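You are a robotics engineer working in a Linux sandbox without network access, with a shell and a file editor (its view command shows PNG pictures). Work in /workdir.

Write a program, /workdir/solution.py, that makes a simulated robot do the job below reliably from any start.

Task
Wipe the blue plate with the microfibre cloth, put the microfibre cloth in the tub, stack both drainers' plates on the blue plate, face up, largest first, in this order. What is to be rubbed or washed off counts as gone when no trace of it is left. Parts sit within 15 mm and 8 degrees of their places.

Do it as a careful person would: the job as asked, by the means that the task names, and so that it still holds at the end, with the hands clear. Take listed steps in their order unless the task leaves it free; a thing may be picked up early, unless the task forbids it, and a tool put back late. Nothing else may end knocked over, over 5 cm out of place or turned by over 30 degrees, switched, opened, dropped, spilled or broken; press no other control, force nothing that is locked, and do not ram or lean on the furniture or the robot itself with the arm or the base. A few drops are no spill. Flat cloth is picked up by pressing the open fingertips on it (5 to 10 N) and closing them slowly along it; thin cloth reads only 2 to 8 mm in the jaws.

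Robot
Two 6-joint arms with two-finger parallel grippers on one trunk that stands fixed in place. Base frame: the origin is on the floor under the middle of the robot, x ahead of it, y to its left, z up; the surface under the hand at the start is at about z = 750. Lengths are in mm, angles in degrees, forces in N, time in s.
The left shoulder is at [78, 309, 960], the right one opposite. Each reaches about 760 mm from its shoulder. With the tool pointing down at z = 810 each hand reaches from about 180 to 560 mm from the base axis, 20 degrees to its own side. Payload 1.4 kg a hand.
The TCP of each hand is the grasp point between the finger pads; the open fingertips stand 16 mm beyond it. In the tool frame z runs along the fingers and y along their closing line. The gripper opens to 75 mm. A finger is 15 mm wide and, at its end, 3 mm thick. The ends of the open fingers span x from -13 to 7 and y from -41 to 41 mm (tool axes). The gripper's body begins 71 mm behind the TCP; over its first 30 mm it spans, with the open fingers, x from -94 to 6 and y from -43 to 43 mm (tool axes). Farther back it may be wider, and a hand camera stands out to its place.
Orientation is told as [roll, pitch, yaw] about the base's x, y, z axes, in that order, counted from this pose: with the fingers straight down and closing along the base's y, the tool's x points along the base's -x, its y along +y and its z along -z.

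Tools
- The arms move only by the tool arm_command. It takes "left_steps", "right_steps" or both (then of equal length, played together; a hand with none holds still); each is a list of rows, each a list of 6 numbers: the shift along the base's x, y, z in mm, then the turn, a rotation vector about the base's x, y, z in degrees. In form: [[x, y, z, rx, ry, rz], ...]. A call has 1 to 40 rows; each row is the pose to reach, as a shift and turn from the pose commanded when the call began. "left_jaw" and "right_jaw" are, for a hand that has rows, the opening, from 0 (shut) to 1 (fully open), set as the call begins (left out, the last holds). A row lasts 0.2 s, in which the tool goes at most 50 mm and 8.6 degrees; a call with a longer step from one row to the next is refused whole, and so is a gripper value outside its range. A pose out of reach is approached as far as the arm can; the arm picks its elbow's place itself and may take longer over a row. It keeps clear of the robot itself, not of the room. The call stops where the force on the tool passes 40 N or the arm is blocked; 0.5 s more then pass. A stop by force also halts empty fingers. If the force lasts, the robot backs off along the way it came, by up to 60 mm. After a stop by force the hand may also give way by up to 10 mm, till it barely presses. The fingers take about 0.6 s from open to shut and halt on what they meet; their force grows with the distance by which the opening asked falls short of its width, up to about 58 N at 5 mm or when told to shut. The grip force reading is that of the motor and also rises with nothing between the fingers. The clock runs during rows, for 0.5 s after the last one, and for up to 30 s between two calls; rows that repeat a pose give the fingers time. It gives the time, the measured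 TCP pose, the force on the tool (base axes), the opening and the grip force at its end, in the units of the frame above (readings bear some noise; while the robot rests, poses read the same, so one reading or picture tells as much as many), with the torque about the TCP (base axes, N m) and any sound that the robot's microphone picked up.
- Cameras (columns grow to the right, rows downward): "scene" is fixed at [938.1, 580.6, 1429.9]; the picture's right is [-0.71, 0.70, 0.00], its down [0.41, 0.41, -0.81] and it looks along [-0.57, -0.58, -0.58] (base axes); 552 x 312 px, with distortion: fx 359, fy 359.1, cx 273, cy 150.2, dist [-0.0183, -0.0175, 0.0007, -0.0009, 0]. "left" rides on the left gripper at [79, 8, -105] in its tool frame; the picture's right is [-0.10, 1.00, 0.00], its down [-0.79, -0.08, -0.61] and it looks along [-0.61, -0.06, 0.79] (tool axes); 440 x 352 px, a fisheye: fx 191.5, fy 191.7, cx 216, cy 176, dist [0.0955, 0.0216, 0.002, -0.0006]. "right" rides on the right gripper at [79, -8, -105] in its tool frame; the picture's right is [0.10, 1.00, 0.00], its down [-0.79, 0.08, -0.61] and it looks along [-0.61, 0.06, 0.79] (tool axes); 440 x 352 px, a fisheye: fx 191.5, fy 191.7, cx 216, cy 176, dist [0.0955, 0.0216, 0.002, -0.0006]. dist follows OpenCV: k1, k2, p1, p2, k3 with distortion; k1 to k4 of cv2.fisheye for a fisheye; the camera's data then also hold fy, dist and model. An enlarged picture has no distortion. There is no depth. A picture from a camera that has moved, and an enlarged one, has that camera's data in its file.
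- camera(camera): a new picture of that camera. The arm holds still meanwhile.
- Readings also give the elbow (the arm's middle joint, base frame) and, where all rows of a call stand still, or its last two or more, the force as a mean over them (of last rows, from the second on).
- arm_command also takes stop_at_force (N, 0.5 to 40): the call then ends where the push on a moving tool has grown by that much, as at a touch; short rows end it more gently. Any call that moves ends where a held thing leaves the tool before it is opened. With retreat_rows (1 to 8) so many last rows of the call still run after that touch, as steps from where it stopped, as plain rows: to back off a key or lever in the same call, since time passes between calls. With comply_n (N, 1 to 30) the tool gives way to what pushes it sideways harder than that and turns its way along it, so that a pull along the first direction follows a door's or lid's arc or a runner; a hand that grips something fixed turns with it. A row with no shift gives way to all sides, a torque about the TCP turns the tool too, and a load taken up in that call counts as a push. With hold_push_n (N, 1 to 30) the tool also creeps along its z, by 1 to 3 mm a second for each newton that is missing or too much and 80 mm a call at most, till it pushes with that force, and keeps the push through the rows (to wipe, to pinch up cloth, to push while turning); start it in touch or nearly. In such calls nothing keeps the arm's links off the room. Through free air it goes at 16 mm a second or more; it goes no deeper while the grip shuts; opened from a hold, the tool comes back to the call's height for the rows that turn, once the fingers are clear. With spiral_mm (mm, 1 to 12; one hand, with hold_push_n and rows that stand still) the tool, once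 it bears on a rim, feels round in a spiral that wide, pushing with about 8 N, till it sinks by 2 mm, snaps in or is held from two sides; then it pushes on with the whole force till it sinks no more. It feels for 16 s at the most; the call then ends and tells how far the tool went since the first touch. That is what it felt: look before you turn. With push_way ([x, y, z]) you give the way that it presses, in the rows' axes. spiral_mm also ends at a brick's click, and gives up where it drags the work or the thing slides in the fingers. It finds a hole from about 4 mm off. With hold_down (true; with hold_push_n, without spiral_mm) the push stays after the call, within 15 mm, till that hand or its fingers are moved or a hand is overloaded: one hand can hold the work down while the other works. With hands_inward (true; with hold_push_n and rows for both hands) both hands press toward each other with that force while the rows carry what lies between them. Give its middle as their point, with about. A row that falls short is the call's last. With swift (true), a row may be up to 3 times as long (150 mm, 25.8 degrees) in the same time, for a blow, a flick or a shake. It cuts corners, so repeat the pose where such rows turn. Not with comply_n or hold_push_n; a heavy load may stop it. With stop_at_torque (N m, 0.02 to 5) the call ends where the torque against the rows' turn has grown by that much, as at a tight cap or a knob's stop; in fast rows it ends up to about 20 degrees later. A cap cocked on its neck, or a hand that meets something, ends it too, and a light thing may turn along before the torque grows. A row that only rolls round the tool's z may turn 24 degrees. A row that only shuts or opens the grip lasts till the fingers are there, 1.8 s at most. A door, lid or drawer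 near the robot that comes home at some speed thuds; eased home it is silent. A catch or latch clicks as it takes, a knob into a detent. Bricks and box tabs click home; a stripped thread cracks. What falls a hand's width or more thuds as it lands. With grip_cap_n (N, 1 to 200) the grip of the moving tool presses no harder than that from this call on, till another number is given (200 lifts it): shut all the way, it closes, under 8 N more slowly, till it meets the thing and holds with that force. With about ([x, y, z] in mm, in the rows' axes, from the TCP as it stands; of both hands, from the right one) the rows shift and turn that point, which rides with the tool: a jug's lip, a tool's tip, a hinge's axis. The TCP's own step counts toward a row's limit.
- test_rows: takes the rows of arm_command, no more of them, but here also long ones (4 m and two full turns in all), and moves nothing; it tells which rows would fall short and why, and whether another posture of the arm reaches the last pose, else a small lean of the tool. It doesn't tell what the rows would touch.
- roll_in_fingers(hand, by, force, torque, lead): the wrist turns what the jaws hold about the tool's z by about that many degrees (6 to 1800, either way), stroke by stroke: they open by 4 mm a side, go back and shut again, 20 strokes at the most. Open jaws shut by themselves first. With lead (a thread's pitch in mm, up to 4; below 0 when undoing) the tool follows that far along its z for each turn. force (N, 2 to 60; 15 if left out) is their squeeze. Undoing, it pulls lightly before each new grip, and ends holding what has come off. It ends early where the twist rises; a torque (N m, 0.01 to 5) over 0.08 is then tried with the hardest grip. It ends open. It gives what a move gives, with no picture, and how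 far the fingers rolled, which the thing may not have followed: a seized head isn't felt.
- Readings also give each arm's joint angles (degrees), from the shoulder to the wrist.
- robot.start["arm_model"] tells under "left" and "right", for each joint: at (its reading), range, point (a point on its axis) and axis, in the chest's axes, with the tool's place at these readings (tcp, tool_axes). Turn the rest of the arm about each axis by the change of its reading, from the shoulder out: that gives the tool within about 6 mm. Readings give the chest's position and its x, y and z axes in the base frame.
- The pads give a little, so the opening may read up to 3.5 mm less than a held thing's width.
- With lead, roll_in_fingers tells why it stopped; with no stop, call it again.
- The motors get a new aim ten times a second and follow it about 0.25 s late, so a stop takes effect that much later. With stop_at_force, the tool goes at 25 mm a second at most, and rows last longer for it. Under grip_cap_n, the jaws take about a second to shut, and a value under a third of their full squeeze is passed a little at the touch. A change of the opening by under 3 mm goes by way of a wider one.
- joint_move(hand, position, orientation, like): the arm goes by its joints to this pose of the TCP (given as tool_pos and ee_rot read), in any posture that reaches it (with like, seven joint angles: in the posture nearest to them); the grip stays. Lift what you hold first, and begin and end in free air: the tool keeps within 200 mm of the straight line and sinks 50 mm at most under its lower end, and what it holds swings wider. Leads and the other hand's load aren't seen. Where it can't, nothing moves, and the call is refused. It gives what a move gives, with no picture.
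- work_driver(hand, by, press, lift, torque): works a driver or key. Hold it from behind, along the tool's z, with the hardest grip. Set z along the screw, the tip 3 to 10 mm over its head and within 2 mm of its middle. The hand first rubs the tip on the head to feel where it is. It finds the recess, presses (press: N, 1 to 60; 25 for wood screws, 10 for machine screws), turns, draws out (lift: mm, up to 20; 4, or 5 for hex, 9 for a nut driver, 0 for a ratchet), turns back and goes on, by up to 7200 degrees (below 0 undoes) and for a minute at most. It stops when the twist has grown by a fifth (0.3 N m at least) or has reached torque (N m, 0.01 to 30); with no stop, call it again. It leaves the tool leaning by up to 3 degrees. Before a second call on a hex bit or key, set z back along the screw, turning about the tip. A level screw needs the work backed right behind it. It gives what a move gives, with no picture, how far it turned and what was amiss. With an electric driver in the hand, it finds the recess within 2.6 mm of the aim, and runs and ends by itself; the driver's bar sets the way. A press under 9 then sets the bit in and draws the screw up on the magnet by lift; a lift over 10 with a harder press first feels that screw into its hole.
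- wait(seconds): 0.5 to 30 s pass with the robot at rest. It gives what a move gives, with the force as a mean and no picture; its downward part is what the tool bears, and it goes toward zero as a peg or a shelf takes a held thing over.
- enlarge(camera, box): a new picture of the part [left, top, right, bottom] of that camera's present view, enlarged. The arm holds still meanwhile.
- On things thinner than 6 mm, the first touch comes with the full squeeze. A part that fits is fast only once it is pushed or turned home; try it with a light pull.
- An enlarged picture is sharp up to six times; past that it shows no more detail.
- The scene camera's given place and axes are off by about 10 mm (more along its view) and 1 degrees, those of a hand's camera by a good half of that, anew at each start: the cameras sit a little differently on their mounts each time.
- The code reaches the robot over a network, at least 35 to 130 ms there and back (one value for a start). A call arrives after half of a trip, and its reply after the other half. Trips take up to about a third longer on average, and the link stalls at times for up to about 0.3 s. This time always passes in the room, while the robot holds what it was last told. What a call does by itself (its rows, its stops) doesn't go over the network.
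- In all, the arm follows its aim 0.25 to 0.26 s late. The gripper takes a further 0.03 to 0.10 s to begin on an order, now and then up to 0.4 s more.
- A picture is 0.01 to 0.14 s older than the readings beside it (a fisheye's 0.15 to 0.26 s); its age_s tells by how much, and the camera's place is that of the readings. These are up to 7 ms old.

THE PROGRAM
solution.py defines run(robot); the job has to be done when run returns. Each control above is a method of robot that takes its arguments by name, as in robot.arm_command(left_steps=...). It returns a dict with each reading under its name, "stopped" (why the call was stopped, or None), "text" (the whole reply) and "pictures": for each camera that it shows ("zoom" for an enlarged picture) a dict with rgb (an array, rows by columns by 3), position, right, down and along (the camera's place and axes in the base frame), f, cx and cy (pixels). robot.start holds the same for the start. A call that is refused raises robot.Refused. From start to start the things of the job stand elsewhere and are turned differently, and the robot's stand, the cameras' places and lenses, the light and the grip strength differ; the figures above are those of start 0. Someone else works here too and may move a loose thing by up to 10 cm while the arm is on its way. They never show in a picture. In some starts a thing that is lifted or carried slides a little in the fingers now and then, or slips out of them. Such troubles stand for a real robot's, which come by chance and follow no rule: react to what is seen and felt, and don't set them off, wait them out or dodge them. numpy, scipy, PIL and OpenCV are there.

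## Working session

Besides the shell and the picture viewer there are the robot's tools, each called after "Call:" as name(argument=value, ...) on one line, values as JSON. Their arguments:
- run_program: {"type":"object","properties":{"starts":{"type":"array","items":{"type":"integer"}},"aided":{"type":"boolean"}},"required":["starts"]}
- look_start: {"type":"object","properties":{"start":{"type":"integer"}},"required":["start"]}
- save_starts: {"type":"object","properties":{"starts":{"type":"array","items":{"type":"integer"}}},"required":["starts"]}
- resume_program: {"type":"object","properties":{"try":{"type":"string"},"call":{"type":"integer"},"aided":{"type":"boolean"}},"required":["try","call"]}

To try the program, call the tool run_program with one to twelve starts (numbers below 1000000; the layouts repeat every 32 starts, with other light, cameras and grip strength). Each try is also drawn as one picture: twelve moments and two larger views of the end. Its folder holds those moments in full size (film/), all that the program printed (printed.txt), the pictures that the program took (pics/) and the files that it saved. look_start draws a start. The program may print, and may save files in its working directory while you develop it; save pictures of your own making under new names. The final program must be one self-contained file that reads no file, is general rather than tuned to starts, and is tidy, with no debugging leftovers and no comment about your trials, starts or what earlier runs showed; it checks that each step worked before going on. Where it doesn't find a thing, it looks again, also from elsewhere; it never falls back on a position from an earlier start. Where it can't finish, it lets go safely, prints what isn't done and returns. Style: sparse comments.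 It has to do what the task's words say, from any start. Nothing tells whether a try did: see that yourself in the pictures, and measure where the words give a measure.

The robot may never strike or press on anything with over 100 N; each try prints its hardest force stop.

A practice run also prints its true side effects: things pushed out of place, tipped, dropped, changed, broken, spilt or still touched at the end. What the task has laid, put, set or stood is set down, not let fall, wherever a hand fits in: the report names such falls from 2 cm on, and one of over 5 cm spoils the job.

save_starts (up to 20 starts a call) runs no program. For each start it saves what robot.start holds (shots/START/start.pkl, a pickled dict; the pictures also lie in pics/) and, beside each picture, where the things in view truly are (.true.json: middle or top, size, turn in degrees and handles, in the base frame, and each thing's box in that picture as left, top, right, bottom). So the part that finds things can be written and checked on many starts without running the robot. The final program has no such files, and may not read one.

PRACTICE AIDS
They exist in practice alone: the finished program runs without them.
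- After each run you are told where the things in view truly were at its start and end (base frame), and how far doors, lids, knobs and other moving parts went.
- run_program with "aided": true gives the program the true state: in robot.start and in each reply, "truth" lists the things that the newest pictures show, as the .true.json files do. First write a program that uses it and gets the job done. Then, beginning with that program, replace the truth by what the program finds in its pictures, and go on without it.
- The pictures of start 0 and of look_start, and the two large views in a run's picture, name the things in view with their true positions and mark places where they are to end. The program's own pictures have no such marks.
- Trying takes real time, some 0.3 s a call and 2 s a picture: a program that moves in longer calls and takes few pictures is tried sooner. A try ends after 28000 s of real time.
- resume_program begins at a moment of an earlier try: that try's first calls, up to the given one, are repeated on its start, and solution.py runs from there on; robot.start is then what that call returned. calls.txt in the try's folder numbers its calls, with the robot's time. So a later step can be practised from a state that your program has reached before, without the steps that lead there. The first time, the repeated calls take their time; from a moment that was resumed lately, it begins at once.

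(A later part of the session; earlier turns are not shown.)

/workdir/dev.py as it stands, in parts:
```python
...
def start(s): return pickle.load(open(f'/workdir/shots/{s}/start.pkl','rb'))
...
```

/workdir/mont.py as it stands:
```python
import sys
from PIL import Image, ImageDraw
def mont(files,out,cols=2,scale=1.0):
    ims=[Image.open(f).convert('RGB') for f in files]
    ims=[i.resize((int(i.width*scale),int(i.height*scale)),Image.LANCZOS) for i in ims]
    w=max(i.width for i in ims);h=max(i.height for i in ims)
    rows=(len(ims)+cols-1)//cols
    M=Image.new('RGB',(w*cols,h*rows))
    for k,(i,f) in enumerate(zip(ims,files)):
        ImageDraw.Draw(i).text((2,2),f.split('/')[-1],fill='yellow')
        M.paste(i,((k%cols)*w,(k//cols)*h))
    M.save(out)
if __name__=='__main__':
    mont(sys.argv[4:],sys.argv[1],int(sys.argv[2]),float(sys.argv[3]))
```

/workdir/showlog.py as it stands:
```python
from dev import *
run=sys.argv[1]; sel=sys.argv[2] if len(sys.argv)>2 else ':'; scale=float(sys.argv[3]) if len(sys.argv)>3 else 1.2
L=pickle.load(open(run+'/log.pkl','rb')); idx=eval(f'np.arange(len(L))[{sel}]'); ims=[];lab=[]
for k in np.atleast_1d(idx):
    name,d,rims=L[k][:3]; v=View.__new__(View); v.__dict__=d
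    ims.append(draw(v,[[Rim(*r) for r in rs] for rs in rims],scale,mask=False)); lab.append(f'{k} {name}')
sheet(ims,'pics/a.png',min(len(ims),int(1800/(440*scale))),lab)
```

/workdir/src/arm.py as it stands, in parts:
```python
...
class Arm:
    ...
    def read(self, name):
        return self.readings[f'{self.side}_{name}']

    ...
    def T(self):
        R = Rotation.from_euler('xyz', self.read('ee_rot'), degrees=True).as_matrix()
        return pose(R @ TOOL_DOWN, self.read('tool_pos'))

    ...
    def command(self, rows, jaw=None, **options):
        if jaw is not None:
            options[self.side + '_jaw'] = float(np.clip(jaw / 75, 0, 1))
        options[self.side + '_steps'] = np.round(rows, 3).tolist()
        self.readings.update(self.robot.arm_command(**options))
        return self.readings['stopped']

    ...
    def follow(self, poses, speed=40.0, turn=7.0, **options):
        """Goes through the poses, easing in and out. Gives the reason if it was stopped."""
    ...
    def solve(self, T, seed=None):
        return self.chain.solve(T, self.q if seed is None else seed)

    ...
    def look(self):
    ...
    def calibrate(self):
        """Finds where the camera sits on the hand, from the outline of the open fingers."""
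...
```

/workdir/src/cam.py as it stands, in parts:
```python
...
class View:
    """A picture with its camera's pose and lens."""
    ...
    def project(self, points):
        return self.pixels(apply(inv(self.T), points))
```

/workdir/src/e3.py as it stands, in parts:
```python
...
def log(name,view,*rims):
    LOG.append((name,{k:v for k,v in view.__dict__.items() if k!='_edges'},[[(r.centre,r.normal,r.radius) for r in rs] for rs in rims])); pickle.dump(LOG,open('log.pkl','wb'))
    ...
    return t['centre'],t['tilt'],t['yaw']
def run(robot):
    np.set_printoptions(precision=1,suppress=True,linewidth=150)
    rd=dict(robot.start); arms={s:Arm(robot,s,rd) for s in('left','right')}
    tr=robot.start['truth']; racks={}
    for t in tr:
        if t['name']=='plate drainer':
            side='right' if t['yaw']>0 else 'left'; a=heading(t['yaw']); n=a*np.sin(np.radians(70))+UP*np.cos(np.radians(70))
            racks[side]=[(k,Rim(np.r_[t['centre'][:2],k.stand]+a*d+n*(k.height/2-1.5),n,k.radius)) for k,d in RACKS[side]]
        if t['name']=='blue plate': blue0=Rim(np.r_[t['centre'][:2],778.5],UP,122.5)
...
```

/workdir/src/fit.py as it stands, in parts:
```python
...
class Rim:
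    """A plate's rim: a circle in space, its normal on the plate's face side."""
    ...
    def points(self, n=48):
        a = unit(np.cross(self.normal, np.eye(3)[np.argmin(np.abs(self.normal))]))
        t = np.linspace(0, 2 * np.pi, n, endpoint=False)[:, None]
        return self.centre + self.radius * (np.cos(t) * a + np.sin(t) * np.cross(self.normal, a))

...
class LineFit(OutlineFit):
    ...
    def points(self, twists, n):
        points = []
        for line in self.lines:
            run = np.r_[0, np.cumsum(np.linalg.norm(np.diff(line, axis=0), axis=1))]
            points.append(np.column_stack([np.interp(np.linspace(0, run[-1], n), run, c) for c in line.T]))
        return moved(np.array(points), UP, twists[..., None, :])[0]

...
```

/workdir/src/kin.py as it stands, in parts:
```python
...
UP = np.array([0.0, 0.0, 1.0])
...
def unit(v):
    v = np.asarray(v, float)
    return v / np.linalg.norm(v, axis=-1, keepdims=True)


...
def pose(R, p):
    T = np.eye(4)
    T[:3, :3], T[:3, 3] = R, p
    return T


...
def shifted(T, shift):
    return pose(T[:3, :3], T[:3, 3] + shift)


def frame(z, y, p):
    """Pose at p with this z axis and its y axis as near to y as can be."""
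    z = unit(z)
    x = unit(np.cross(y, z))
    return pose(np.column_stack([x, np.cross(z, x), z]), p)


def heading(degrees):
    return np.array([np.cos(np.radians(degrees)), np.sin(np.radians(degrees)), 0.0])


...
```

Call:
run_program(starts=[0], aided=true)

```text
start 0: the program ran to its end; ended at 112 s after 92 calls; force stops 0; side effects: none; picture: runs/007_start0/film.png
truly, at the start (base frame, mm): microfibre cloth middle [627.0, -271.0, 767.0], its own corners [[518.0, -238.0, 756.0], [626.0, -274.0, 753.0], [676.0, -313.0, 753.0], [629.0, -275.0, 791.0]], 31% lying open; blue plate middle [490.0, -40.0, 765.0], turned -90.0 degrees; cloth tub top [635.0, 200.0, 754.0], turned -90.0 degrees; enamel plate middle [405.0, 363.0, 848.0], turned -61.0 degrees; enamel plate middle [389.0, -452.0, 848.0], turned 114.0 degrees; snack plate middle [408.0, 311.0, 833.0], turned -61.0 degrees; snack plate middle [411.0, 267.0, 833.0], turned -61.0 degrees; snack plate middle [390.0, -400.0, 833.0], turned 114.0 degrees; cake plate middle [414.0, 216.0, 819.0], turned -61.0 degrees; cake plate middle [391.0, -349.0, 819.0], turned 114.0 degrees; sambal dish middle [418.0, 166.0, 803.0], turned -61.0 degrees; sambal dish middle [392.0, -299.0, 803.0], turned 114.0 degrees; plate drainer middle [391.0, -349.0, 828.0], turned 89.0 degrees; plate drainer middle [411.0, 259.0, 828.0], turned -86.0 degrees
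truly, at the end (base frame, mm): microfibre cloth middle [627.0, -271.0, 767.0], its own corners [[518.0, -238.0, 756.0], [626.0, -274.0, 753.0], [676.0, -313.0, 753.0], [629.0, -275.0, 791.0]], 31% lying open; blue plate middle [490.0, -40.0, 765.0], turned -90.0 degrees; cloth tub top [635.0, 200.0, 754.0], turned -90.0 degrees; enamel plate middle [479.0, -54.0, 779.0], turned -38.0 degrees; enamel plate middle [481.0, -51.0, 773.0], turned 72.0 degrees; snack plate middle [408.0, 311.0, 833.0], turned -62.0 degrees; snack plate middle [410.0, 268.0, 833.0], turned -62.0 degrees; snack plate middle [502.0, -45.0, 786.0], turned 72.0 degrees; cake plate middle [414.0, 216.0, 819.0], turned -62.0 degrees; cake plate middle [394.0, -350.0, 819.0], turned 112.0 degrees; sambal dish middle [417.0, 166.0, 803.0], turned -62.0 degrees; sambal dish middle [397.0, -300.0, 803.0], turned 113.0 degrees; plate drainer middle [394.0, -350.0, 828.0], turned 87.0 degrees; plate drainer middle [411.0, 260.0, 828.0], turned -86.0 degrees; tub middle [635.0, 200.0, 772.0], turned -90.0 degrees; checked towel middle [394.0, -648.0, 777.0], its own corners [[384.0, -630.0, 751.0], [414.0, -743.0, 773.0], [366.0, -654.0, 800.0], [413.0, -518.0, 751.0]], 17% lying open
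0006306323172 -34.0 15
 down 14.582961962862939 None [ 1.6 -0.4  1.8 -0.4 -0.1 -0.3] [-0.7, -1.3, 1.8]
   [-0.2 -0.4  0.3  0.4 -0.2  0.1] [-3.2, 0.0, -0.7] [ 42.4  25.5 140.8 -43.1 105.7 103.6]
held 0.83 [0.6] [ 0.  -0.1  0.1 -0.1 -0.  -0.2] slope 16.302797840826454 [ -3.3 -30.   91.8]
blue 0.73 [0.4] [0.8 2.9 4.3] [ 1.1  2.9 57.2]
  seen offset [-2.5  0.2 36.6] true [-4.  -2.  35.5] tilt 15.597197041854765 -40.0 15
 down 14.678539857945992 None [-3.6  3.4 -7.5  0.8  0.6 -0.2] [0.1, 0.1, 2.6]
   [-1.   0.8 -1.4  0.4  0.5 -0. ] [-1.0, 0.2, -1.9] [ 42.4  32.  141.5 -51.6 105.8 103.4]
low ([488.0, -42.0, 794.0], 13, -40.0)
open ([487.0, -41.0, 792.0], 9, -39.0) [0.6, -0.7, -1.6]
lowered ([486.0, -40.0, 781.0], 3, -40.0) [-1.5, -0.6, 2.4]
out ([490.0, -38.0, 778.0], 0, -40.0) [3.0, -0.9, -2.3]
===== right snack plate 76.3
look [ -8.2 -10.  117.4  48.7  94.4  -0.5]
look 0.75 [0.62, 1.0, 1.0] [0.85, 0.81, 0.65] [ 4.8 12.3  1.7]
pre 0.64 [0.89, 1.0, 1.0] [0.78, 0.71, 0.46] [-2.8 -4.2 -0.4]
gapP [-2.9  1.4 -3.7  0.2  1.  -0.1]
None
gapG [ 2.2 -0.5 -5.5 -0.1  0.2 -0.1]
gapG [ 0.3  0.3  1.3 -0.1 -0.1  0.2] [-22.3   2.4 118.7  35.4  87.2 -12.8]
before ([390.0, -401.0, 833.0], 70, 113.0)
grip 2.3 58.2 [-1.2, 1.4, 1.2] ([392.0, -402.0, 834.0], 70, 111.0) [ 0.1  2.1  1.4  1.  -0.3 -0.4]
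lift 45.188575207514155 None 2.3 ([434.0, -450.0, 979.0], 62, 71.0) [ 449.4 -460.3 1022.1]
carry 33.21798812957226 None 2.1 [ 12.9  19.9 142.1 -39.6  64.7  73.4] [ -3.9   4.  -10.9   1.5   0.2   2.9]
held 0.85 [0.7] [-0.3  1.9  0.4  0.3  0.4 -0.5] slope 25.482267848163108 [13.6 38.  72.8]
blue 0.71 [0.6] [23.7 20.8 16.7] [-3.8 -1.4 57.2]
  seen offset [-28.1 -17.2  64.9] true [ 5.   0.  60.5] tilt 9.271455666939506 80.0 10
 down 29.610993742301446 None [ 2.8 -0.4  3.2  0.4 -0.6 -0.7] [1.1, -2.4, 4.6]
   [-0.3  0.7  1.1  0.  -0.3  0.4] [-0.3, -0.4, -1.7] [ 20.1  31.7 142.8 -58.4  79.7  76.9]
held 0.84 [0.7] [ 0.2 -0.1 -0.2  0.3  0.1 -0.5] slope 25.122934976658904 [13.4 37.2 73.5]
blue 0.25 [0.4] [ 1.5 -2.9  1.1] [-3.9 -1.5 57.1]
  seen offset [-3.1  0.4 29.2] true [35.  13.  22.5] tilt 4.798227342831906 72.0 5
 down 22.717509952913915 None [ -2.   -4.3 -14.8  -1.1   2.4  -0.1] [-2.7, -1.0, 5.7]
   [-5.1 -3.6 -8.  -1.3  1.7 -0.5] [-1.3, -1.3, 6.1] [ 19.2  39.6 140.8 -67.   77.5  76.9]
low ([532.0, -19.0, 793.0], 1, 74.0)
open ([527.0, -24.0, 792.0], 10, 75.0) [-1.3, -0.2, 4.7]
lowered ([526.0, -24.0, 793.0], 11, 75.0) [-1.2, -0.4, 5.7]
out ([502.0, -45.0, 786.0], 5, 72.0) [3.4, 2.0, -2.1]
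```

```bash
cd /workdir; R=$(ls -d runs/* | tail -1); cat $R/printed.txt; python3 showlog.py $R :8 1
```

```text
calib True [ 70.1   8.5 -94.5]
calib True [ 80.8  -9.5 -97.5]
===== right enamel plate 0.0
look [-28.5  -6.6 109.3  57.6  74.3 -17.5]
look 0.67 [0.58, 0.86, 1.0, 1.0] [0.78, 0.83, 0.71, 0.46] [ 6.7 -9.7 11.8]
pre 0.61 [1.0, 1.0, 1.0, 1.0] [0.75, 0.38, 0.53, 0.8] [-1.9 -5.4 -5. ]
gapP [-2.8  2.4 -4.4 -0.   1.  -0.4]
None
gapG [ 1.   0.9 -3.3  0.3  0.3  0. ]
gapG [-0.3 -0.1  1.8  0.  -0.2  0.2] [-36.9   8.6 104.4  49.1  73.1 -27.7]
before ([389.0, -452.0, 848.0], 70, 114.0)
grip 2.6 58.4 [-0.5, 0.9, 0.6] ([389.0, -455.0, 849.0], 68, 111.0) [ 0.   3.9  1.6  1.2 -0.4 -0.1]
lift 30.85127074489082 None 2.5 ([439.0, -500.0, 1005.0], 63, 59.0) [ 444.6 -513.2 1040.3]
carry 31.16294262338988 None 2.5 [ 11.9  15.  143.9 -35.1  64.1  71.9] [-1.2  3.8 -8.7  2.7 -0.2  2.5]
held 0.85 [0.7] [-0.6 -0.1  0.3 -0.3 -0.1  0.8] slope 16.67305303515524 [-2.2 30.5 91.8]
blue 0.70 [0.6] [-0.1  8.2 20.2] [-3.4 -1.1 57.2]
  seen offset [  3.6 -18.1  52.3] true [ 10.  -15.   49.5] tilt 16.530875767663794 72.0 18
 down 30.494972791309607 None [-0.7  1.4  2.6 -0.  -0.5  1. ] [1.3, -0.4, 2.4]
   [ 1.5 -0.2  1.5  0.1 -0.1 -0.3] [-0.1, -0.2, -2.6] [ 13.   21.2 144.8 -43.   61.9  70.4]
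held 0.85 [0.7] [ 0.  -0.   0.  -0.1 -0.   0.1] slope 16.636527495117438 [-2.3 30.5 91.7]
blue 0.78 [0.5] [-1.4 -0.8  0.5] [-3.5 -1.1 57.2]
  seen offset [-4.7 -1.7 32.5] true [ 1.   0.  30.5] tilt 15.224677982731217 76.0 16
 down 30.208056586401483 None [-1.7 -1.  -7.6 -0.2  1.2 -0.2] [-4.6, -1.1, 4.2]
   [-2.9 -1.2 -4.6 -0.5  1.3 -0.1] [-2.3, -0.4, 1.0] [ 12.9  28.4 144.8 -51.9  61.7  70.6]
low ([497.0, -37.0, 792.0], 14, 75.0)
open ([495.0, -38.0, 786.0], 11, 74.0) [-1.8, 0.1, 0.9]
lowered ([494.0, -37.0, 775.0], 2, 73.0) [-2.9, -2.4, 3.3]
out ([493.0, -38.0, 772.0], 0, 73.0) [3.2, 0.5, -3.2]
===== left enamel plate 39.0
look [ -7.5 -10.9 113.4  53.4  83.4   5.2]
look 0.64 [0.79, 1.0, 0.82, 1.0, 1.0] [0.79, 0.7, 0.81, 0.35, 0.64] [-2.2 -9.1 -2.7]
pre 0.66 [1.0, 0.93, 1.0, 0.68, 0.58] [0.83, 0.45, 0.58, 0.74, 0.73] [4.1 3.2 3.3]
gapP [ 1.9  1.7  1.6  0.4 -0.1 -0. ]
None
gapG [-1.7 -4.  -9.5 -0.5  1.5 -0.2]
gapG [0.2 0.5 0.2 0.1 0.1 0.1] [-20.7  -1.5 118.   41.4  76.4  -3.6]
before ([405.0, 363.0, 848.0], 70, -61.0)
grip 2.9 57.7 [-1.0, 0.5, 2.5] ([404.0, 363.0, 849.0], 70, -62.0) [ 0.6 -2.3  1.  -1.1 -0.3 -0.1]
lift 40.19890639638373 None 2.9 ([433.0, 427.0, 1000.0], 66, -31.0) [ 447.5  424.1 1028.3]
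carry 16.185936374983342 None 2.9 [ 45.6  16.8 139.9 -33.  115.2 101.3] [-0.3 -4.8 -4.4 -4.6 -0.7 -2.2]
held 0.80 [0.6] [ 0.5 -0.1 -0.3 -0.3 -0.1 -0.8] slope 16.19664698874938 [ -3.  -29.7  92. ]
blue 0.66 [0.8] [-0.8 -4.4 -5.5] [ 1.6  2.5 57.2]
  seen offset [ 0.8 17.5 78.9] true [ 0.  14.  74.5] tilt 14.500006306323172 -34.0 15
 down 14.582961962862939 None [ 1.6 -0.4  1.8 -0.4 -0.1 -0.3] [-0.7, -1.3, 1.8]
   [-0.2 -0.4  0.3  0.4 -0.2  0.1] [-3.2, 0.0, -0.7] [ 42.4  25.5 140.8 -43.1 105.7 103.6]
held 0.83 [0.6] [ 0.  -0.1  0.1 -0.1 -0.  -0.2] slope 16.302797840826454 [ -3.3 -30.   91.8]
blue 0.73 [0.4] [0.8 2.9 4.3] [ 1.1  2.9 57.2]
  seen offset [-2.5  0.2 36.6] true [-4.  -2.  35.5] tilt 15.597197041854765 -40.0 15
 down 14.678539857945992 None [-3.6  3.4 -7.5  0.8  0.6 -0.2] [0.1, 0.1, 2.6]
   [-1.   0.8 -1.4  0.4  0.5 -0. ] [-1.0, 0.2, -1.9] [ 42.4  32.  141.5 -51.6 105.8 103.4]
low ([488.0, -42.0, 794.0], 13, -40.0)
open ([487.0, -41.0, 792.0], 9, -39.0) [0.6, -0.7, -1.6]
lowered ([486.0, -40.0, 781.0], 3, -40.0) [-1.5, -0.6, 2.4]
out ([490.0, -38.0, 778.0], 0, -40.0) [3.0, -0.9, -2.3]
===== right snack plate 76.3
look [ -8.2 -10.  117.4  48.7  94.4  -0.5]
look 0.75 [0.62, 1.0, 1.0] [0.85, 0.81, 0.65] [ 4.8 12.3  1.7]
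pre 0.64 [0.89, 1.0, 1.0] [0.78, 0.71, 0.46] [-2.8 -4.2 -0.4]
gapP [-2.9  1.4 -3.7  0.2  1.  -0.1]
None
gapG [ 2.2 -0.5 -5.5 -0.1  0.2 -0.1]
gapG [ 0.3  0.3  1.3 -0.1 -0.1  0.2] [-22.3   2.4 118.7  35.4  87.2 -12.8]
before ([390.0, -401.0, 833.0], 70, 113.0)
grip 2.3 58.2 [-1.2, 1.4, 1.2] ([392.0, -402.0, 834.0], 70, 111.0) [ 0.1  2.1  1.4  1.  -0.3 -0.4]
lift 45.188575207514155 None 2.3 ([434.0, -450.0, 979.0], 62, 71.0) [ 449.4 -460.3 1022.1]
carry 33.21798812957226 None 2.1 [ 12.9  19.9 142.1 -39.6  64.7  73.4] [ -3.9   4.  -10.9   1.5   0.2   2.9]
held 0.85 [0.7] [-0.3  1.9  0.4  0.3  0.4 -0.5] slope 25.482267848163108 [13.6 38.  72.8]
blue 0.71 [0.6] [23.7 20.8 16.7] [-3.8 -1.4 57.2]
  seen offset [-28.1 -17.2  64.9] true [ 5.   0.  60.5] tilt 9.271455666939506 80.0 10
 down 29.610993742301446 None [ 2.8 -0.4  3.2  0.4 -0.6 -0.7] [1.1, -2.4, 4.6]
   [-0.3  0.7  1.1  0.  -0.3  0.4] [-0.3, -0.4, -1.7] [ 20.1  31.7 142.8 -58.4  79.7  76.9]
held 0.84 [0.7] [ 0.2 -0.1 -0.2  0.3  0.1 -0.5] slope 25.122934976658904 [13.4 37.2 73.5]
blue 0.25 [0.4] [ 1.5 -2.9  1.1] [-3.9 -1.5 57.1]
  seen offset [-3.1  0.4 29.2] true [35.  13.  22.5] tilt 4.798227342831906 72.0 5
 down 22.717509952913915 None [ -2.   -4.3 -14.8  -1.1   2.4  -0.1] [-2.7, -1.0, 5.7]
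   [-5.1 -3.6 -8.  -1.3  1.7 -0.5] [-1.3, -1.3, 6.1] [ 19.2  39.6 140.8 -67.   77.5  76.9]
low ([532.0, -19.0, 793.0], 1, 74.0)
open ([527.0, -24.0, 792.0], 10, 75.0) [-1.3, -0.2, 4.7]
lowered ([526.0, -24.0, 793.0], 11, 75.0) [-1.2, -0.4, 5.7]
out ([502.0, -45.0, 786.0], 5, 72.0) [3.4, 2.0, -2.1]
```

```bash
cd /workdir; R=runs/007_start0; python3 showlog.py $R "[0,1,2,3,5,7,10,11]" 1; python3 mont.py pics/b.png 3 1.1 $R/pics/*zoom.png
```

```text
(no output)
```

View /workdir/pics/a.png

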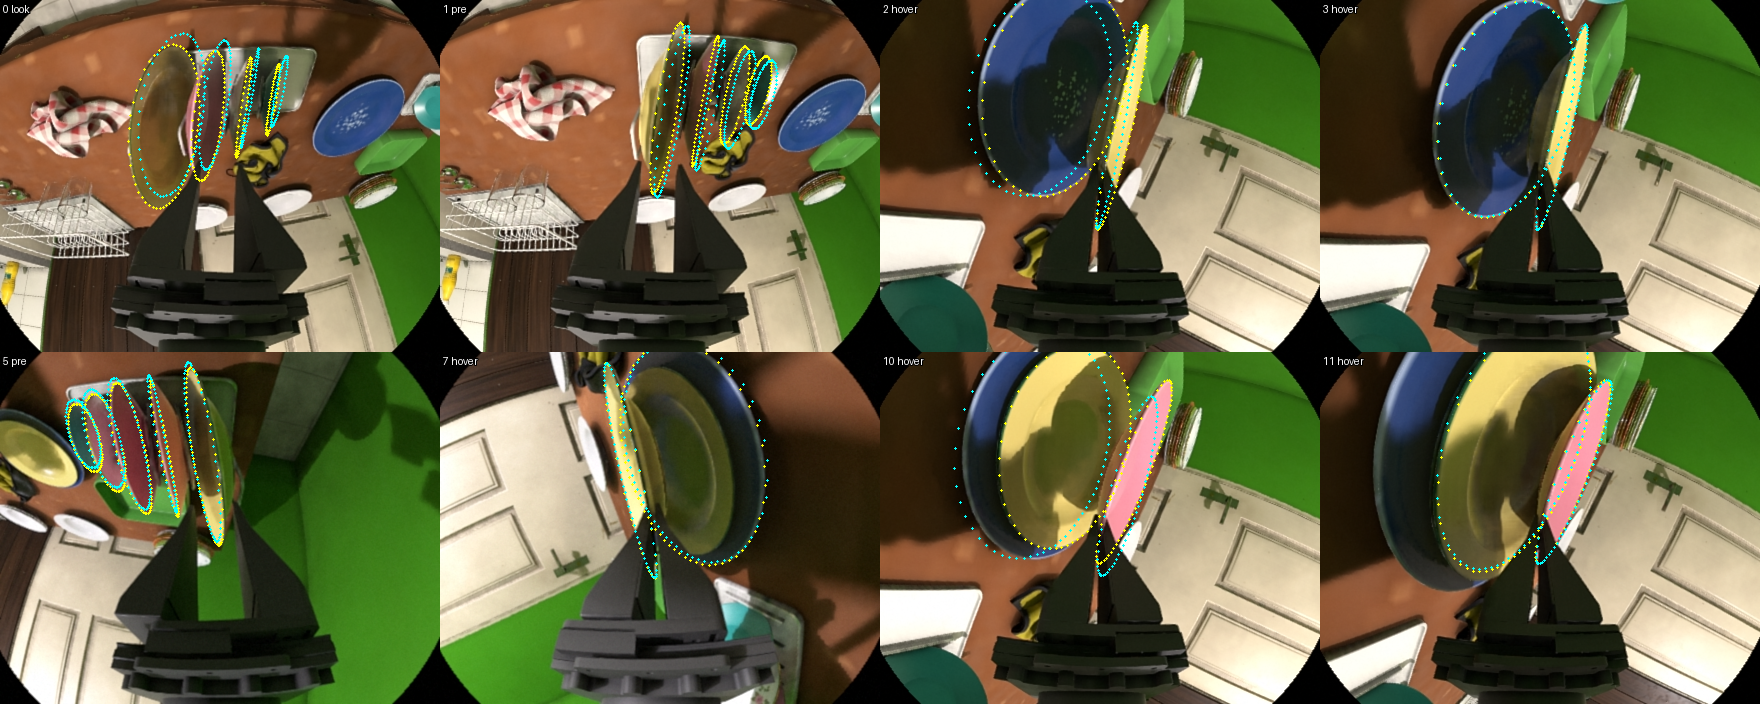

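View /workdir/pics/b.png

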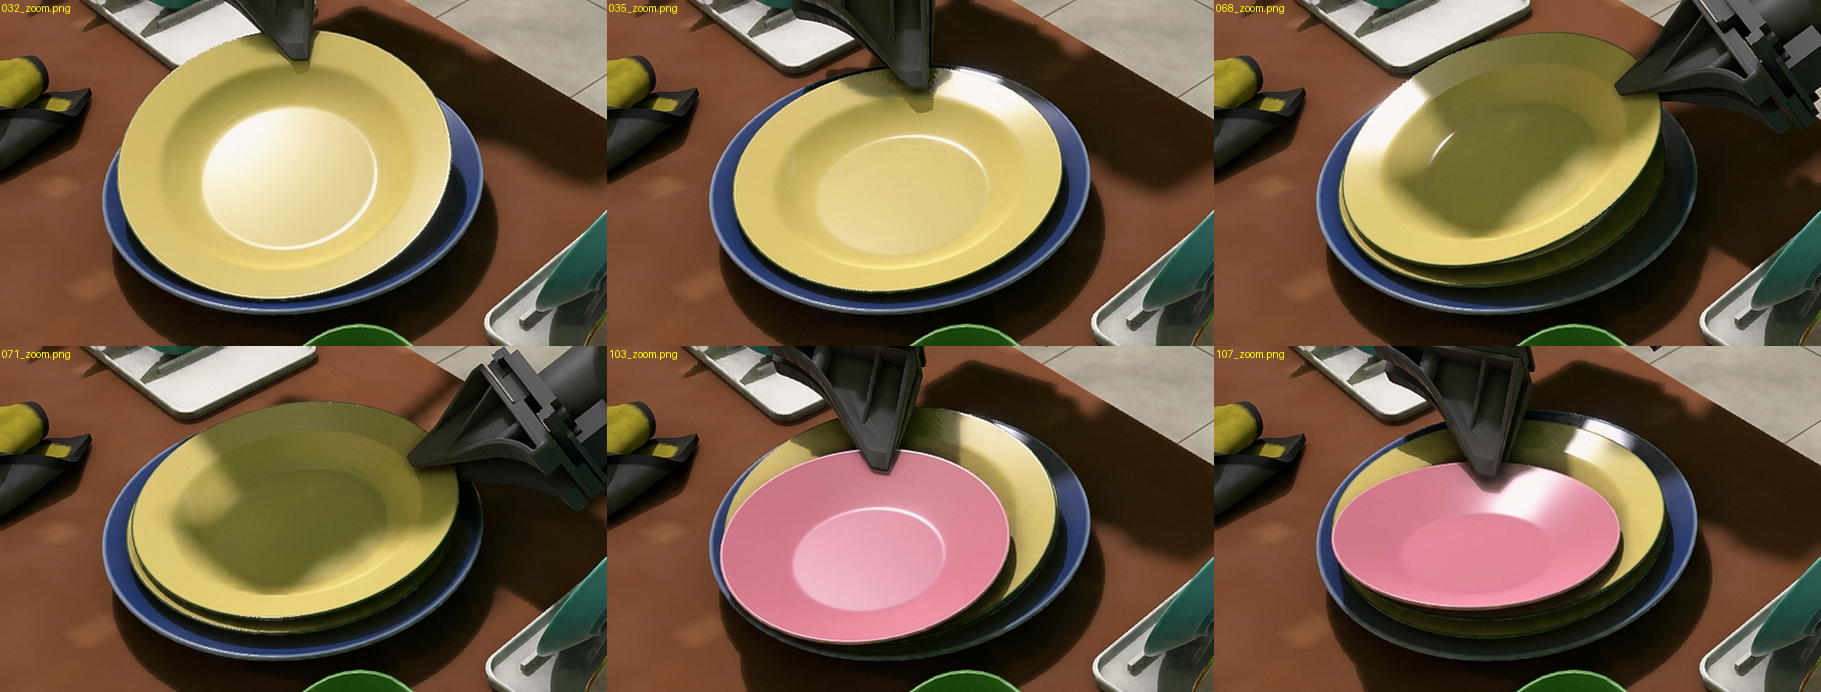

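```bash
cd /workdir; python3 - <<'E'
s=open('src/e3.py').read()
open('src/e_common.py','w').write(s[:s.index('def run(robot)')])
E
cat > src/e4.py <<'E'
def lean(arm,p,deg,yaw=None):
    h=unit((np.asarray(p)-arm.chain.base)*[1,1,0]); z=h*np.sin(np.radians(deg))-UP*np.cos(np.radians(deg))
    return frame(z,np.cross(UP,h if yaw is None else heading(yaw)),p)
def run(robot):
    np.set_printoptions(precision=1,suppress=True,linewidth=150)
    rd=dict(robot.start); arms={s:Arm(robot,s,rd) for s in('left','right')}
    def tru(n): return [t for t in rd['truth'] if t['name']==n][0]
    sc=View(robot.start['pictures']['scene'])
    def snap(c,r=170):
        px=sc.project(Rim(c,UP,r).points()); robot.enlarge(camera='scene',box=[int(x) for x in np.r_[px.min(0),px.max(0)]])
    def st(n):
        c=tru('microfibre cloth'); print(n,rd['time'],arm.T[:3,3],arm.read('opening'),arm.read('finger_force'),arm.read('contact_force'),rd['stopped'],'cloth',c['centre'],c['top_z'],'blue',tru('blue plate')['centre'])
    arm=arms['right']; arm.calibrate()
    c=np.array(tru('microfibre cloth')['centre']); b=np.array(tru('blue plate')['centre'])
    G=lean(arm,np.r_[c[:2],768],20,0); P=lean(arm,np.r_[c[:2]-[40,0],900],30,0)
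    print(arm.solve(P),arm.solve(G))
    arm.follow([shifted(P,UP*50),P],jaw=75); log('cloth',arm.look())
    arm.follow([G@pose(np.eye(3),[0,0,-50])]); st('above')
    arm.follow([G],speed=10); st('down')
    arm.command(np.zeros((5,6)),hold_push_n=6); st('pushed'); snap(c+UP*30)
    arm.command(np.zeros((8,6)),0,hold_push_n=5); st('shut'); snap(c+UP*30)
    arm.follow([G@pose(np.eye(3),[0,0,-50]),shifted(P,UP*40)],speed=25); st('up'); snap(c+UP*90,200); log('held',arm.look())
    W=lean(arm,np.r_[b[:2],790],10)
    arm.follow([lean(arm,np.r_[b[:2],930],25),shifted(W,UP*20)],speed=25); st('over'); snap(b+UP*30)
    arm.command(np.zeros((10,6)),hold_push_n=6,push_way=[0,0,-1]); st('pushed'); snap(b+UP*30)
    rows=[[r*np.cos(t),r*np.sin(t),0,0,0,0] for t,r in zip(np.arange(1,41)*0.5,np.linspace(5,50,40))]
    arm.command(rows,hold_push_n=6,push_way=[0,0,-1]); st('spiral'); print(rd['text']); snap(b+UP*30)
    arm.follow([shifted(arm.T,UP*60),lean(arm,np.r_[b[:2]+[-20,-120],950],30)],speed=25); st('off'); snap(b+UP*30,140); log('after',arm.look())
E
cat src/kin.py src/cam.py src/fit.py src/arm.py src/e_common.py src/e4.py > solution.py
```

```text
(no output)
```

Call:
run_program(starts=[0,9], aided=true)

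```text
start 0: the program ran to its end; ended at 28 s after 21 calls; force stops 1, the hardest at 40 N; side effects: cloth is still touched; picture: runs/008_start0/film.png
truly, at the start (base frame, mm): microfibre cloth middle [627.0, -271.0, 767.0], its own corners [[518.0, -238.0, 756.0], [626.0, -274.0, 753.0], [676.0, -313.0, 753.0], [629.0, -275.0, 791.0]], 31% lying open; blue plate middle [490.0, -40.0, 765.0], turned -90.0 degrees; cloth tub top [635.0, 200.0, 754.0], turned -90.0 degrees; enamel plate middle [405.0, 363.0, 848.0], turned -61.0 degrees; enamel plate middle [389.0, -452.0, 848.0], turned 114.0 degrees; snack plate middle [408.0, 311.0, 833.0], turned -61.0 degrees; snack plate middle [411.0, 267.0, 833.0], turned -61.0 degrees; snack plate middle [390.0, -400.0, 833.0], turned 114.0 degrees; cake plate middle [414.0, 216.0, 819.0], turned -61.0 degrees; cake plate middle [391.0, -349.0, 819.0], turned 114.0 degrees; sambal dish middle [418.0, 166.0, 803.0], turned -61.0 degrees; sambal dish middle [392.0, -299.0, 803.0], turned 114.0 degrees; plate drainer middle [391.0, -349.0, 828.0], turned 89.0 degrees; plate drainer middle [411.0, 259.0, 828.0], turned -86.0 degrees
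truly, at the end (base frame, mm): microfibre cloth middle [520.0, -66.0, 775.0], its own corners [[451.0, -139.0, 779.0], [523.0, -66.0, 770.0], [527.0, -143.0, 794.0], [533.0, -64.0, 809.0]], 27% lying open; blue plate middle [490.0, -40.0, 765.0], turned -90.0 degrees; cloth tub top [635.0, 200.0, 754.0], turned -90.0 degrees; enamel plate middle [405.0, 363.0, 848.0], turned -61.0 degrees; enamel plate middle [389.0, -452.0, 848.0], turned 114.0 degrees; snack plate middle [408.0, 311.0, 833.0], turned -61.0 degrees; snack plate middle [411.0, 267.0, 833.0], turned -61.0 degrees; snack plate middle [390.0, -400.0, 833.0], turned 114.0 degrees; cake plate middle [414.0, 216.0, 819.0], turned -61.0 degrees; cake plate middle [391.0, -349.0, 819.0], turned 114.0 degrees; sambal dish middle [418.0, 166.0, 803.0], turned -61.0 degrees; sambal dish middle [392.0, -299.0, 803.0], turned 114.0 degrees; hanging loop middle [507.0, -134.0, 782.0]; tub middle [635.0, 200.0, 772.0], turned -90.0 degrees; plate drainer middle [391.0, -349.0, 828.0], turned 89.0 degrees; plate drainer middle [411.0, 259.0, 828.0], turned -86.0 degrees
[ 2.9 41.6 68.4 40.  89.9  2.5] [ 2.7 75.3 32.5 52.2 89.9  2.6]
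above 4.9 [ 610.6 -271.9  807.9] 75.0 0.0 [-15.0, 0.0, -1.1] None cloth [626.0, -271.0, 766.0] 801.0 blue [490.0, -40.0, 765.0]
down 6.7 [ 633.4 -272.3  791.8] 75.0 0.1 [-15.2, -0.8, 6.2] None cloth [629.0, -270.0, 764.0] 800.0 blue [490.0, -40.0, 765.0]
pushed 8.3 [ 635.3 -272.9  782.3] 74.9 0.1 [-17.1, 0.2, 5.9] None cloth [630.0, -270.0, 764.0] 800.0 blue [490.0, -40.0, 765.0]
shut 9.6 [ 634.5 -284.5  779.3] 25.7 2.0 [-1.1, -1.3, 1.9] stopped in row 1 (right hand): the force on the tool passed its limit at 40 N (the readings are from after the stop); the commanded pose is now the measured one cloth [630.0, -274.0, 764.0] 802.0 blue [490.0, -40.0, 765.0]
up 12.1 [ 585.7 -266.7  934.4] 10.1 55.2 [15.3, 0.1, 2.7] None cloth [619.0, -264.0, 919.0] 986.0 blue [490.0, -40.0, 765.0]
over 16.1 [495.6 -37.7 822.5] 9.8 54.1 [-15.4, -8.8, -0.5] None cloth [497.0, -45.0, 786.0] 842.0 blue [490.0, -40.0, 765.0]
pushed 18.8 [497.6 -36.4 799.7] 9.8 53.6 [-0.3, -0.8, 3.7] None cloth [498.0, -44.0, 777.0] 820.0 blue [490.0, -40.0, 765.0]
spiral 27.1 [551.3 -42.5 810.6] 9.9 54.0 [-4.6, -3.1, 14.0] None cloth [523.0, -64.0, 775.0] 809.0 blue [490.0, -40.0, 765.0]
time: 27.1
left_tool_pos: [278.8, 440.4, 986.1]
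left_ee_rot: [0.7, 0.0, 0.3]
left_contact_force: [-0.2, 0.2, 0.5]
left_torque: [0.0, 0.03, 0.02]
left_opening: 75.0
left_finger_force: 0.0
left_joint angles: [-27.8, 5.3, 0.0, 97.7, 76.7, 90.6, -27.5]
left_elbow: [99.0, 321.0, 1222.9]
right_tool_pos: [551.3, -42.5, 810.6]
right_ee_rot: [0.7, -16.8, 29.5]
right_contact_force: [-4.6, -3.1, 14.0]
right_torque: [-0.16, 0.19, -0.17]
right_opening: 9.9
right_finger_force: 54.0
right_joint angles: [27.4, 77.4, 0.0, 18.3, 67.6, 88.7, -2.0]
right_elbow: [306.1, -172.0, 1017.9]
right hand out of reach, approached as far as the arm can: row 38 (row 38: the arm can't take that pose from this posture; short by 16.0 mm and 0.0 degrees)
right joints allow a turn about the tool's z of: [120.0, -110.0]
chest position: [-0.3, 0.0, 959.9]
chest axes: [[1.0, 0.0, 0.0003], [0.0, 1.0, 0.0], [-0.0003, 0.0, 1.0]]
stops so far: 1, the hardest at 40 N
off 28.2 [544.9 -45.9 804. ] 9.9 54.8 [-9.9, -5.3, 8.6] None cloth [520.0, -66.0, 775.0] 809.0 blue [490.0, -40.0, 765.0]

start 9: the program ran to its end; ended at 31 s after 21 calls; force stops 0; side effects: cloth is still touched; picture: runs/008_start9/film.png
truly, at the start (base frame, mm): microfibre cloth middle [627.0, -171.0, 767.0], its own corners [[518.0, -138.0, 756.0], [626.0, -174.0, 753.0], [676.0, -213.0, 753.0], [629.0, -175.0, 791.0]], 31% lying open; blue plate middle [490.0, 60.0, 765.0], turned -90.0 degrees; cloth tub top [635.0, 300.0, 754.0], turned -90.0 degrees; enamel plate middle [396.0, 466.0, 848.0], turned -64.0 degrees; enamel plate middle [427.0, -346.0, 848.0], turned 109.0 degrees; snack plate middle [397.0, 414.0, 833.0], turned -64.0 degrees; snack plate middle [397.0, 370.0, 833.0], turned -64.0 degrees; snack plate middle [433.0, -295.0, 833.0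], turned 109.0 degrees; cake plate middle [398.0, 318.0, 819.0], turned -64.0 degrees; cake plate middle [438.0, -244.0, 819.0], turned 109.0 degrees; sambal dish middle [398.0, 268.0, 803.0], turned -65.0 degrees; sambal dish middle [443.0, -194.0, 803.0], turned 109.0 degrees; checked towel middle [394.0, -548.0, 777.0], its own corners [[384.0, -530.0, 751.0], [414.0, -643.0, 773.0], [366.0, -554.0, 800.0], [413.0, -418.0, 751.0]], 17% lying open; plate drainer middle [397.0, 362.0, 828.0], turned -89.0 degrees; plate drainer middle [438.0, -243.0, 828.0], turned 84.0 degrees
truly, at the end (base frame, mm): microfibre cloth middle [566.0, 39.0, 809.0], its own corners [[459.0, 52.0, 777.0], [569.0, 59.0, 783.0], [576.0, 0.0, 780.0], [560.0, 30.0, 872.0]], 24% lying open; blue plate middle [490.0, 60.0, 765.0], turned -90.0 degrees; cloth tub top [635.0, 300.0, 754.0], turned -90.0 degrees; enamel plate middle [396.0, 466.0, 848.0], turned -64.0 degrees; enamel plate middle [427.0, -346.0, 848.0], turned 109.0 degrees; snack plate middle [397.0, 414.0, 833.0], turned -64.0 degrees; snack plate middle [397.0, 370.0, 833.0], turned -64.0 degrees; snack plate middle [433.0, -295.0, 833.0], turned 109.0 degrees; cake plate middle [398.0, 318.0, 819.0], turned -64.0 degrees; cake plate middle [438.0, -244.0, 819.0], turned 109.0 degrees; sambal dish middle [398.0, 268.0, 803.0], turned -65.0 degrees; sambal dish middle [443.0, -194.0, 803.0], turned 109.0 degrees; hanging loop middle [561.0, 8.0, 774.0]; tub middle [635.0, 300.0, 772.0], turned -90.0 degrees; plate drainer middle [397.0, 362.0, 828.0], turned -89.0 degrees; plate drainer middle [438.0, -243.0, 828.0], turned 84.0 degrees
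[12.7 45.4 61.9 42.7 89.5 11.1] None
above 5.2 [ 604.6 -171.8  804.7] 74.9 0.1 [-3.8, -0.5, 0.8] None cloth [627.0, -171.0, 767.0] 800.0 blue [490.0, 60.0, 765.0]
down 7.0 [ 635.2 -168.   786.5] 74.9 0.1 [-3.7, -0.5, 4.1] None cloth [631.0, -170.0, 765.0] 799.0 blue [490.0, 60.0, 765.0]
pushed 7.8 [ 629.3 -168.9  777.2] 74.9 0.0 [1.3, -0.1, 2.0] None cloth [631.0, -170.0, 764.0] 799.0 blue [490.0, 60.0, 765.0]
shut 13.6 [ 630.3 -174.7  774.7] 9.2 52.2 [-3.9, -1.2, 4.1] None cloth [633.0, -171.0, 766.0] 800.0 blue [490.0, 60.0, 765.0]
up 15.9 [ 576.9 -175.8  903.7] 8.9 51.9 [2.5, -0.1, -2.3] None cloth [579.0, -177.0, 865.0] 928.0 blue [490.0, 60.0, 765.0]
over 18.6 [507.4  26.6 934.5] 8.2 51.0 [4.2, 2.4, 1.1] None cloth [519.0, 38.0, 915.0] 982.0 blue [490.0, 60.0, 765.0]
pushed 21.2 [510.3  29.2 905.8] 8.2 50.8 [10.1, 8.4, 1.2] None cloth [509.0, 32.0, 859.0] 927.0 blue [490.0, 60.0, 765.0]
spiral 29.5 [556.9  29.7 838.3] 8.2 50.4 [-2.3, -1.6, 1.0] None cloth [569.0, 39.0, 814.0] 878.0 blue [490.0, 60.0, 765.0]
time: 29.5
left_tool_pos: [247.3, 482.0, 987.1]
left_ee_rot: [0.3, -0.5, 0.3]
left_contact_force: [0.9, 0.2, 0.2]
left_torque: [-0.02, 0.01, -0.03]
left_opening: 74.9
left_finger_force: 0.0
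left_joint angles: [-38.3, 4.3, 0.0, 98.4, 76.7, 89.9, -38.0]
left_elbow: [90.9, 325.0, 1222.8]
right_tool_pos: [556.9, 29.7, 838.3]
right_ee_rot: [2.4, -27.6, 32.4]
right_contact_force: [-2.3, -1.6, 1.0]
right_torque: [-0.02, 0.0, -0.15]
right_opening: 8.2
right_finger_force: 50.4
right_joint angles: [32.9, 76.5, 0.0, 15.8, 60.1, 87.8, 0.5]
right_elbow: [292.0, -150.0, 1022.1]
right hand out of reach, approached as far as the arm can: row 38 (row 38: the arm is stretched; short by 5.0 mm and 0.0 degrees)
right joints allow a turn about the tool's z of: [0.0, -120.0]
chest position: [0.1, -0.1, 959.9]
chest axes: [[1.0, 0.0, 0.0], [0.0, 1.0, 0.0], [0.0, 0.0, 1.0]]
off 30.4 [561.8  33.2 848.5] 8.2 50.6 [-0.4, -1.1, 1.6] None cloth [566.0, 38.0, 809.0] 872.0 blue [490.0, 60.0, 765.0]
```

```bash
cd /workdir; ls -ld --time-style=full-iso runs/* | tail -2; R=$(ls -d runs/* | tail -2 | head -1); python3 mont.py pics/b.png 4 0.8 $R/pics/*zoom.png $R/pics/0[0-9][1-9]_right.png
```

```text
drwxr-xr-x 4 agent agent 4096 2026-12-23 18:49:39.133887256 +0000 runs/008_start0
drwxr-xr-x 4 agent agent 4096 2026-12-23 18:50:19.457888957 +0000 runs/008_start9
```

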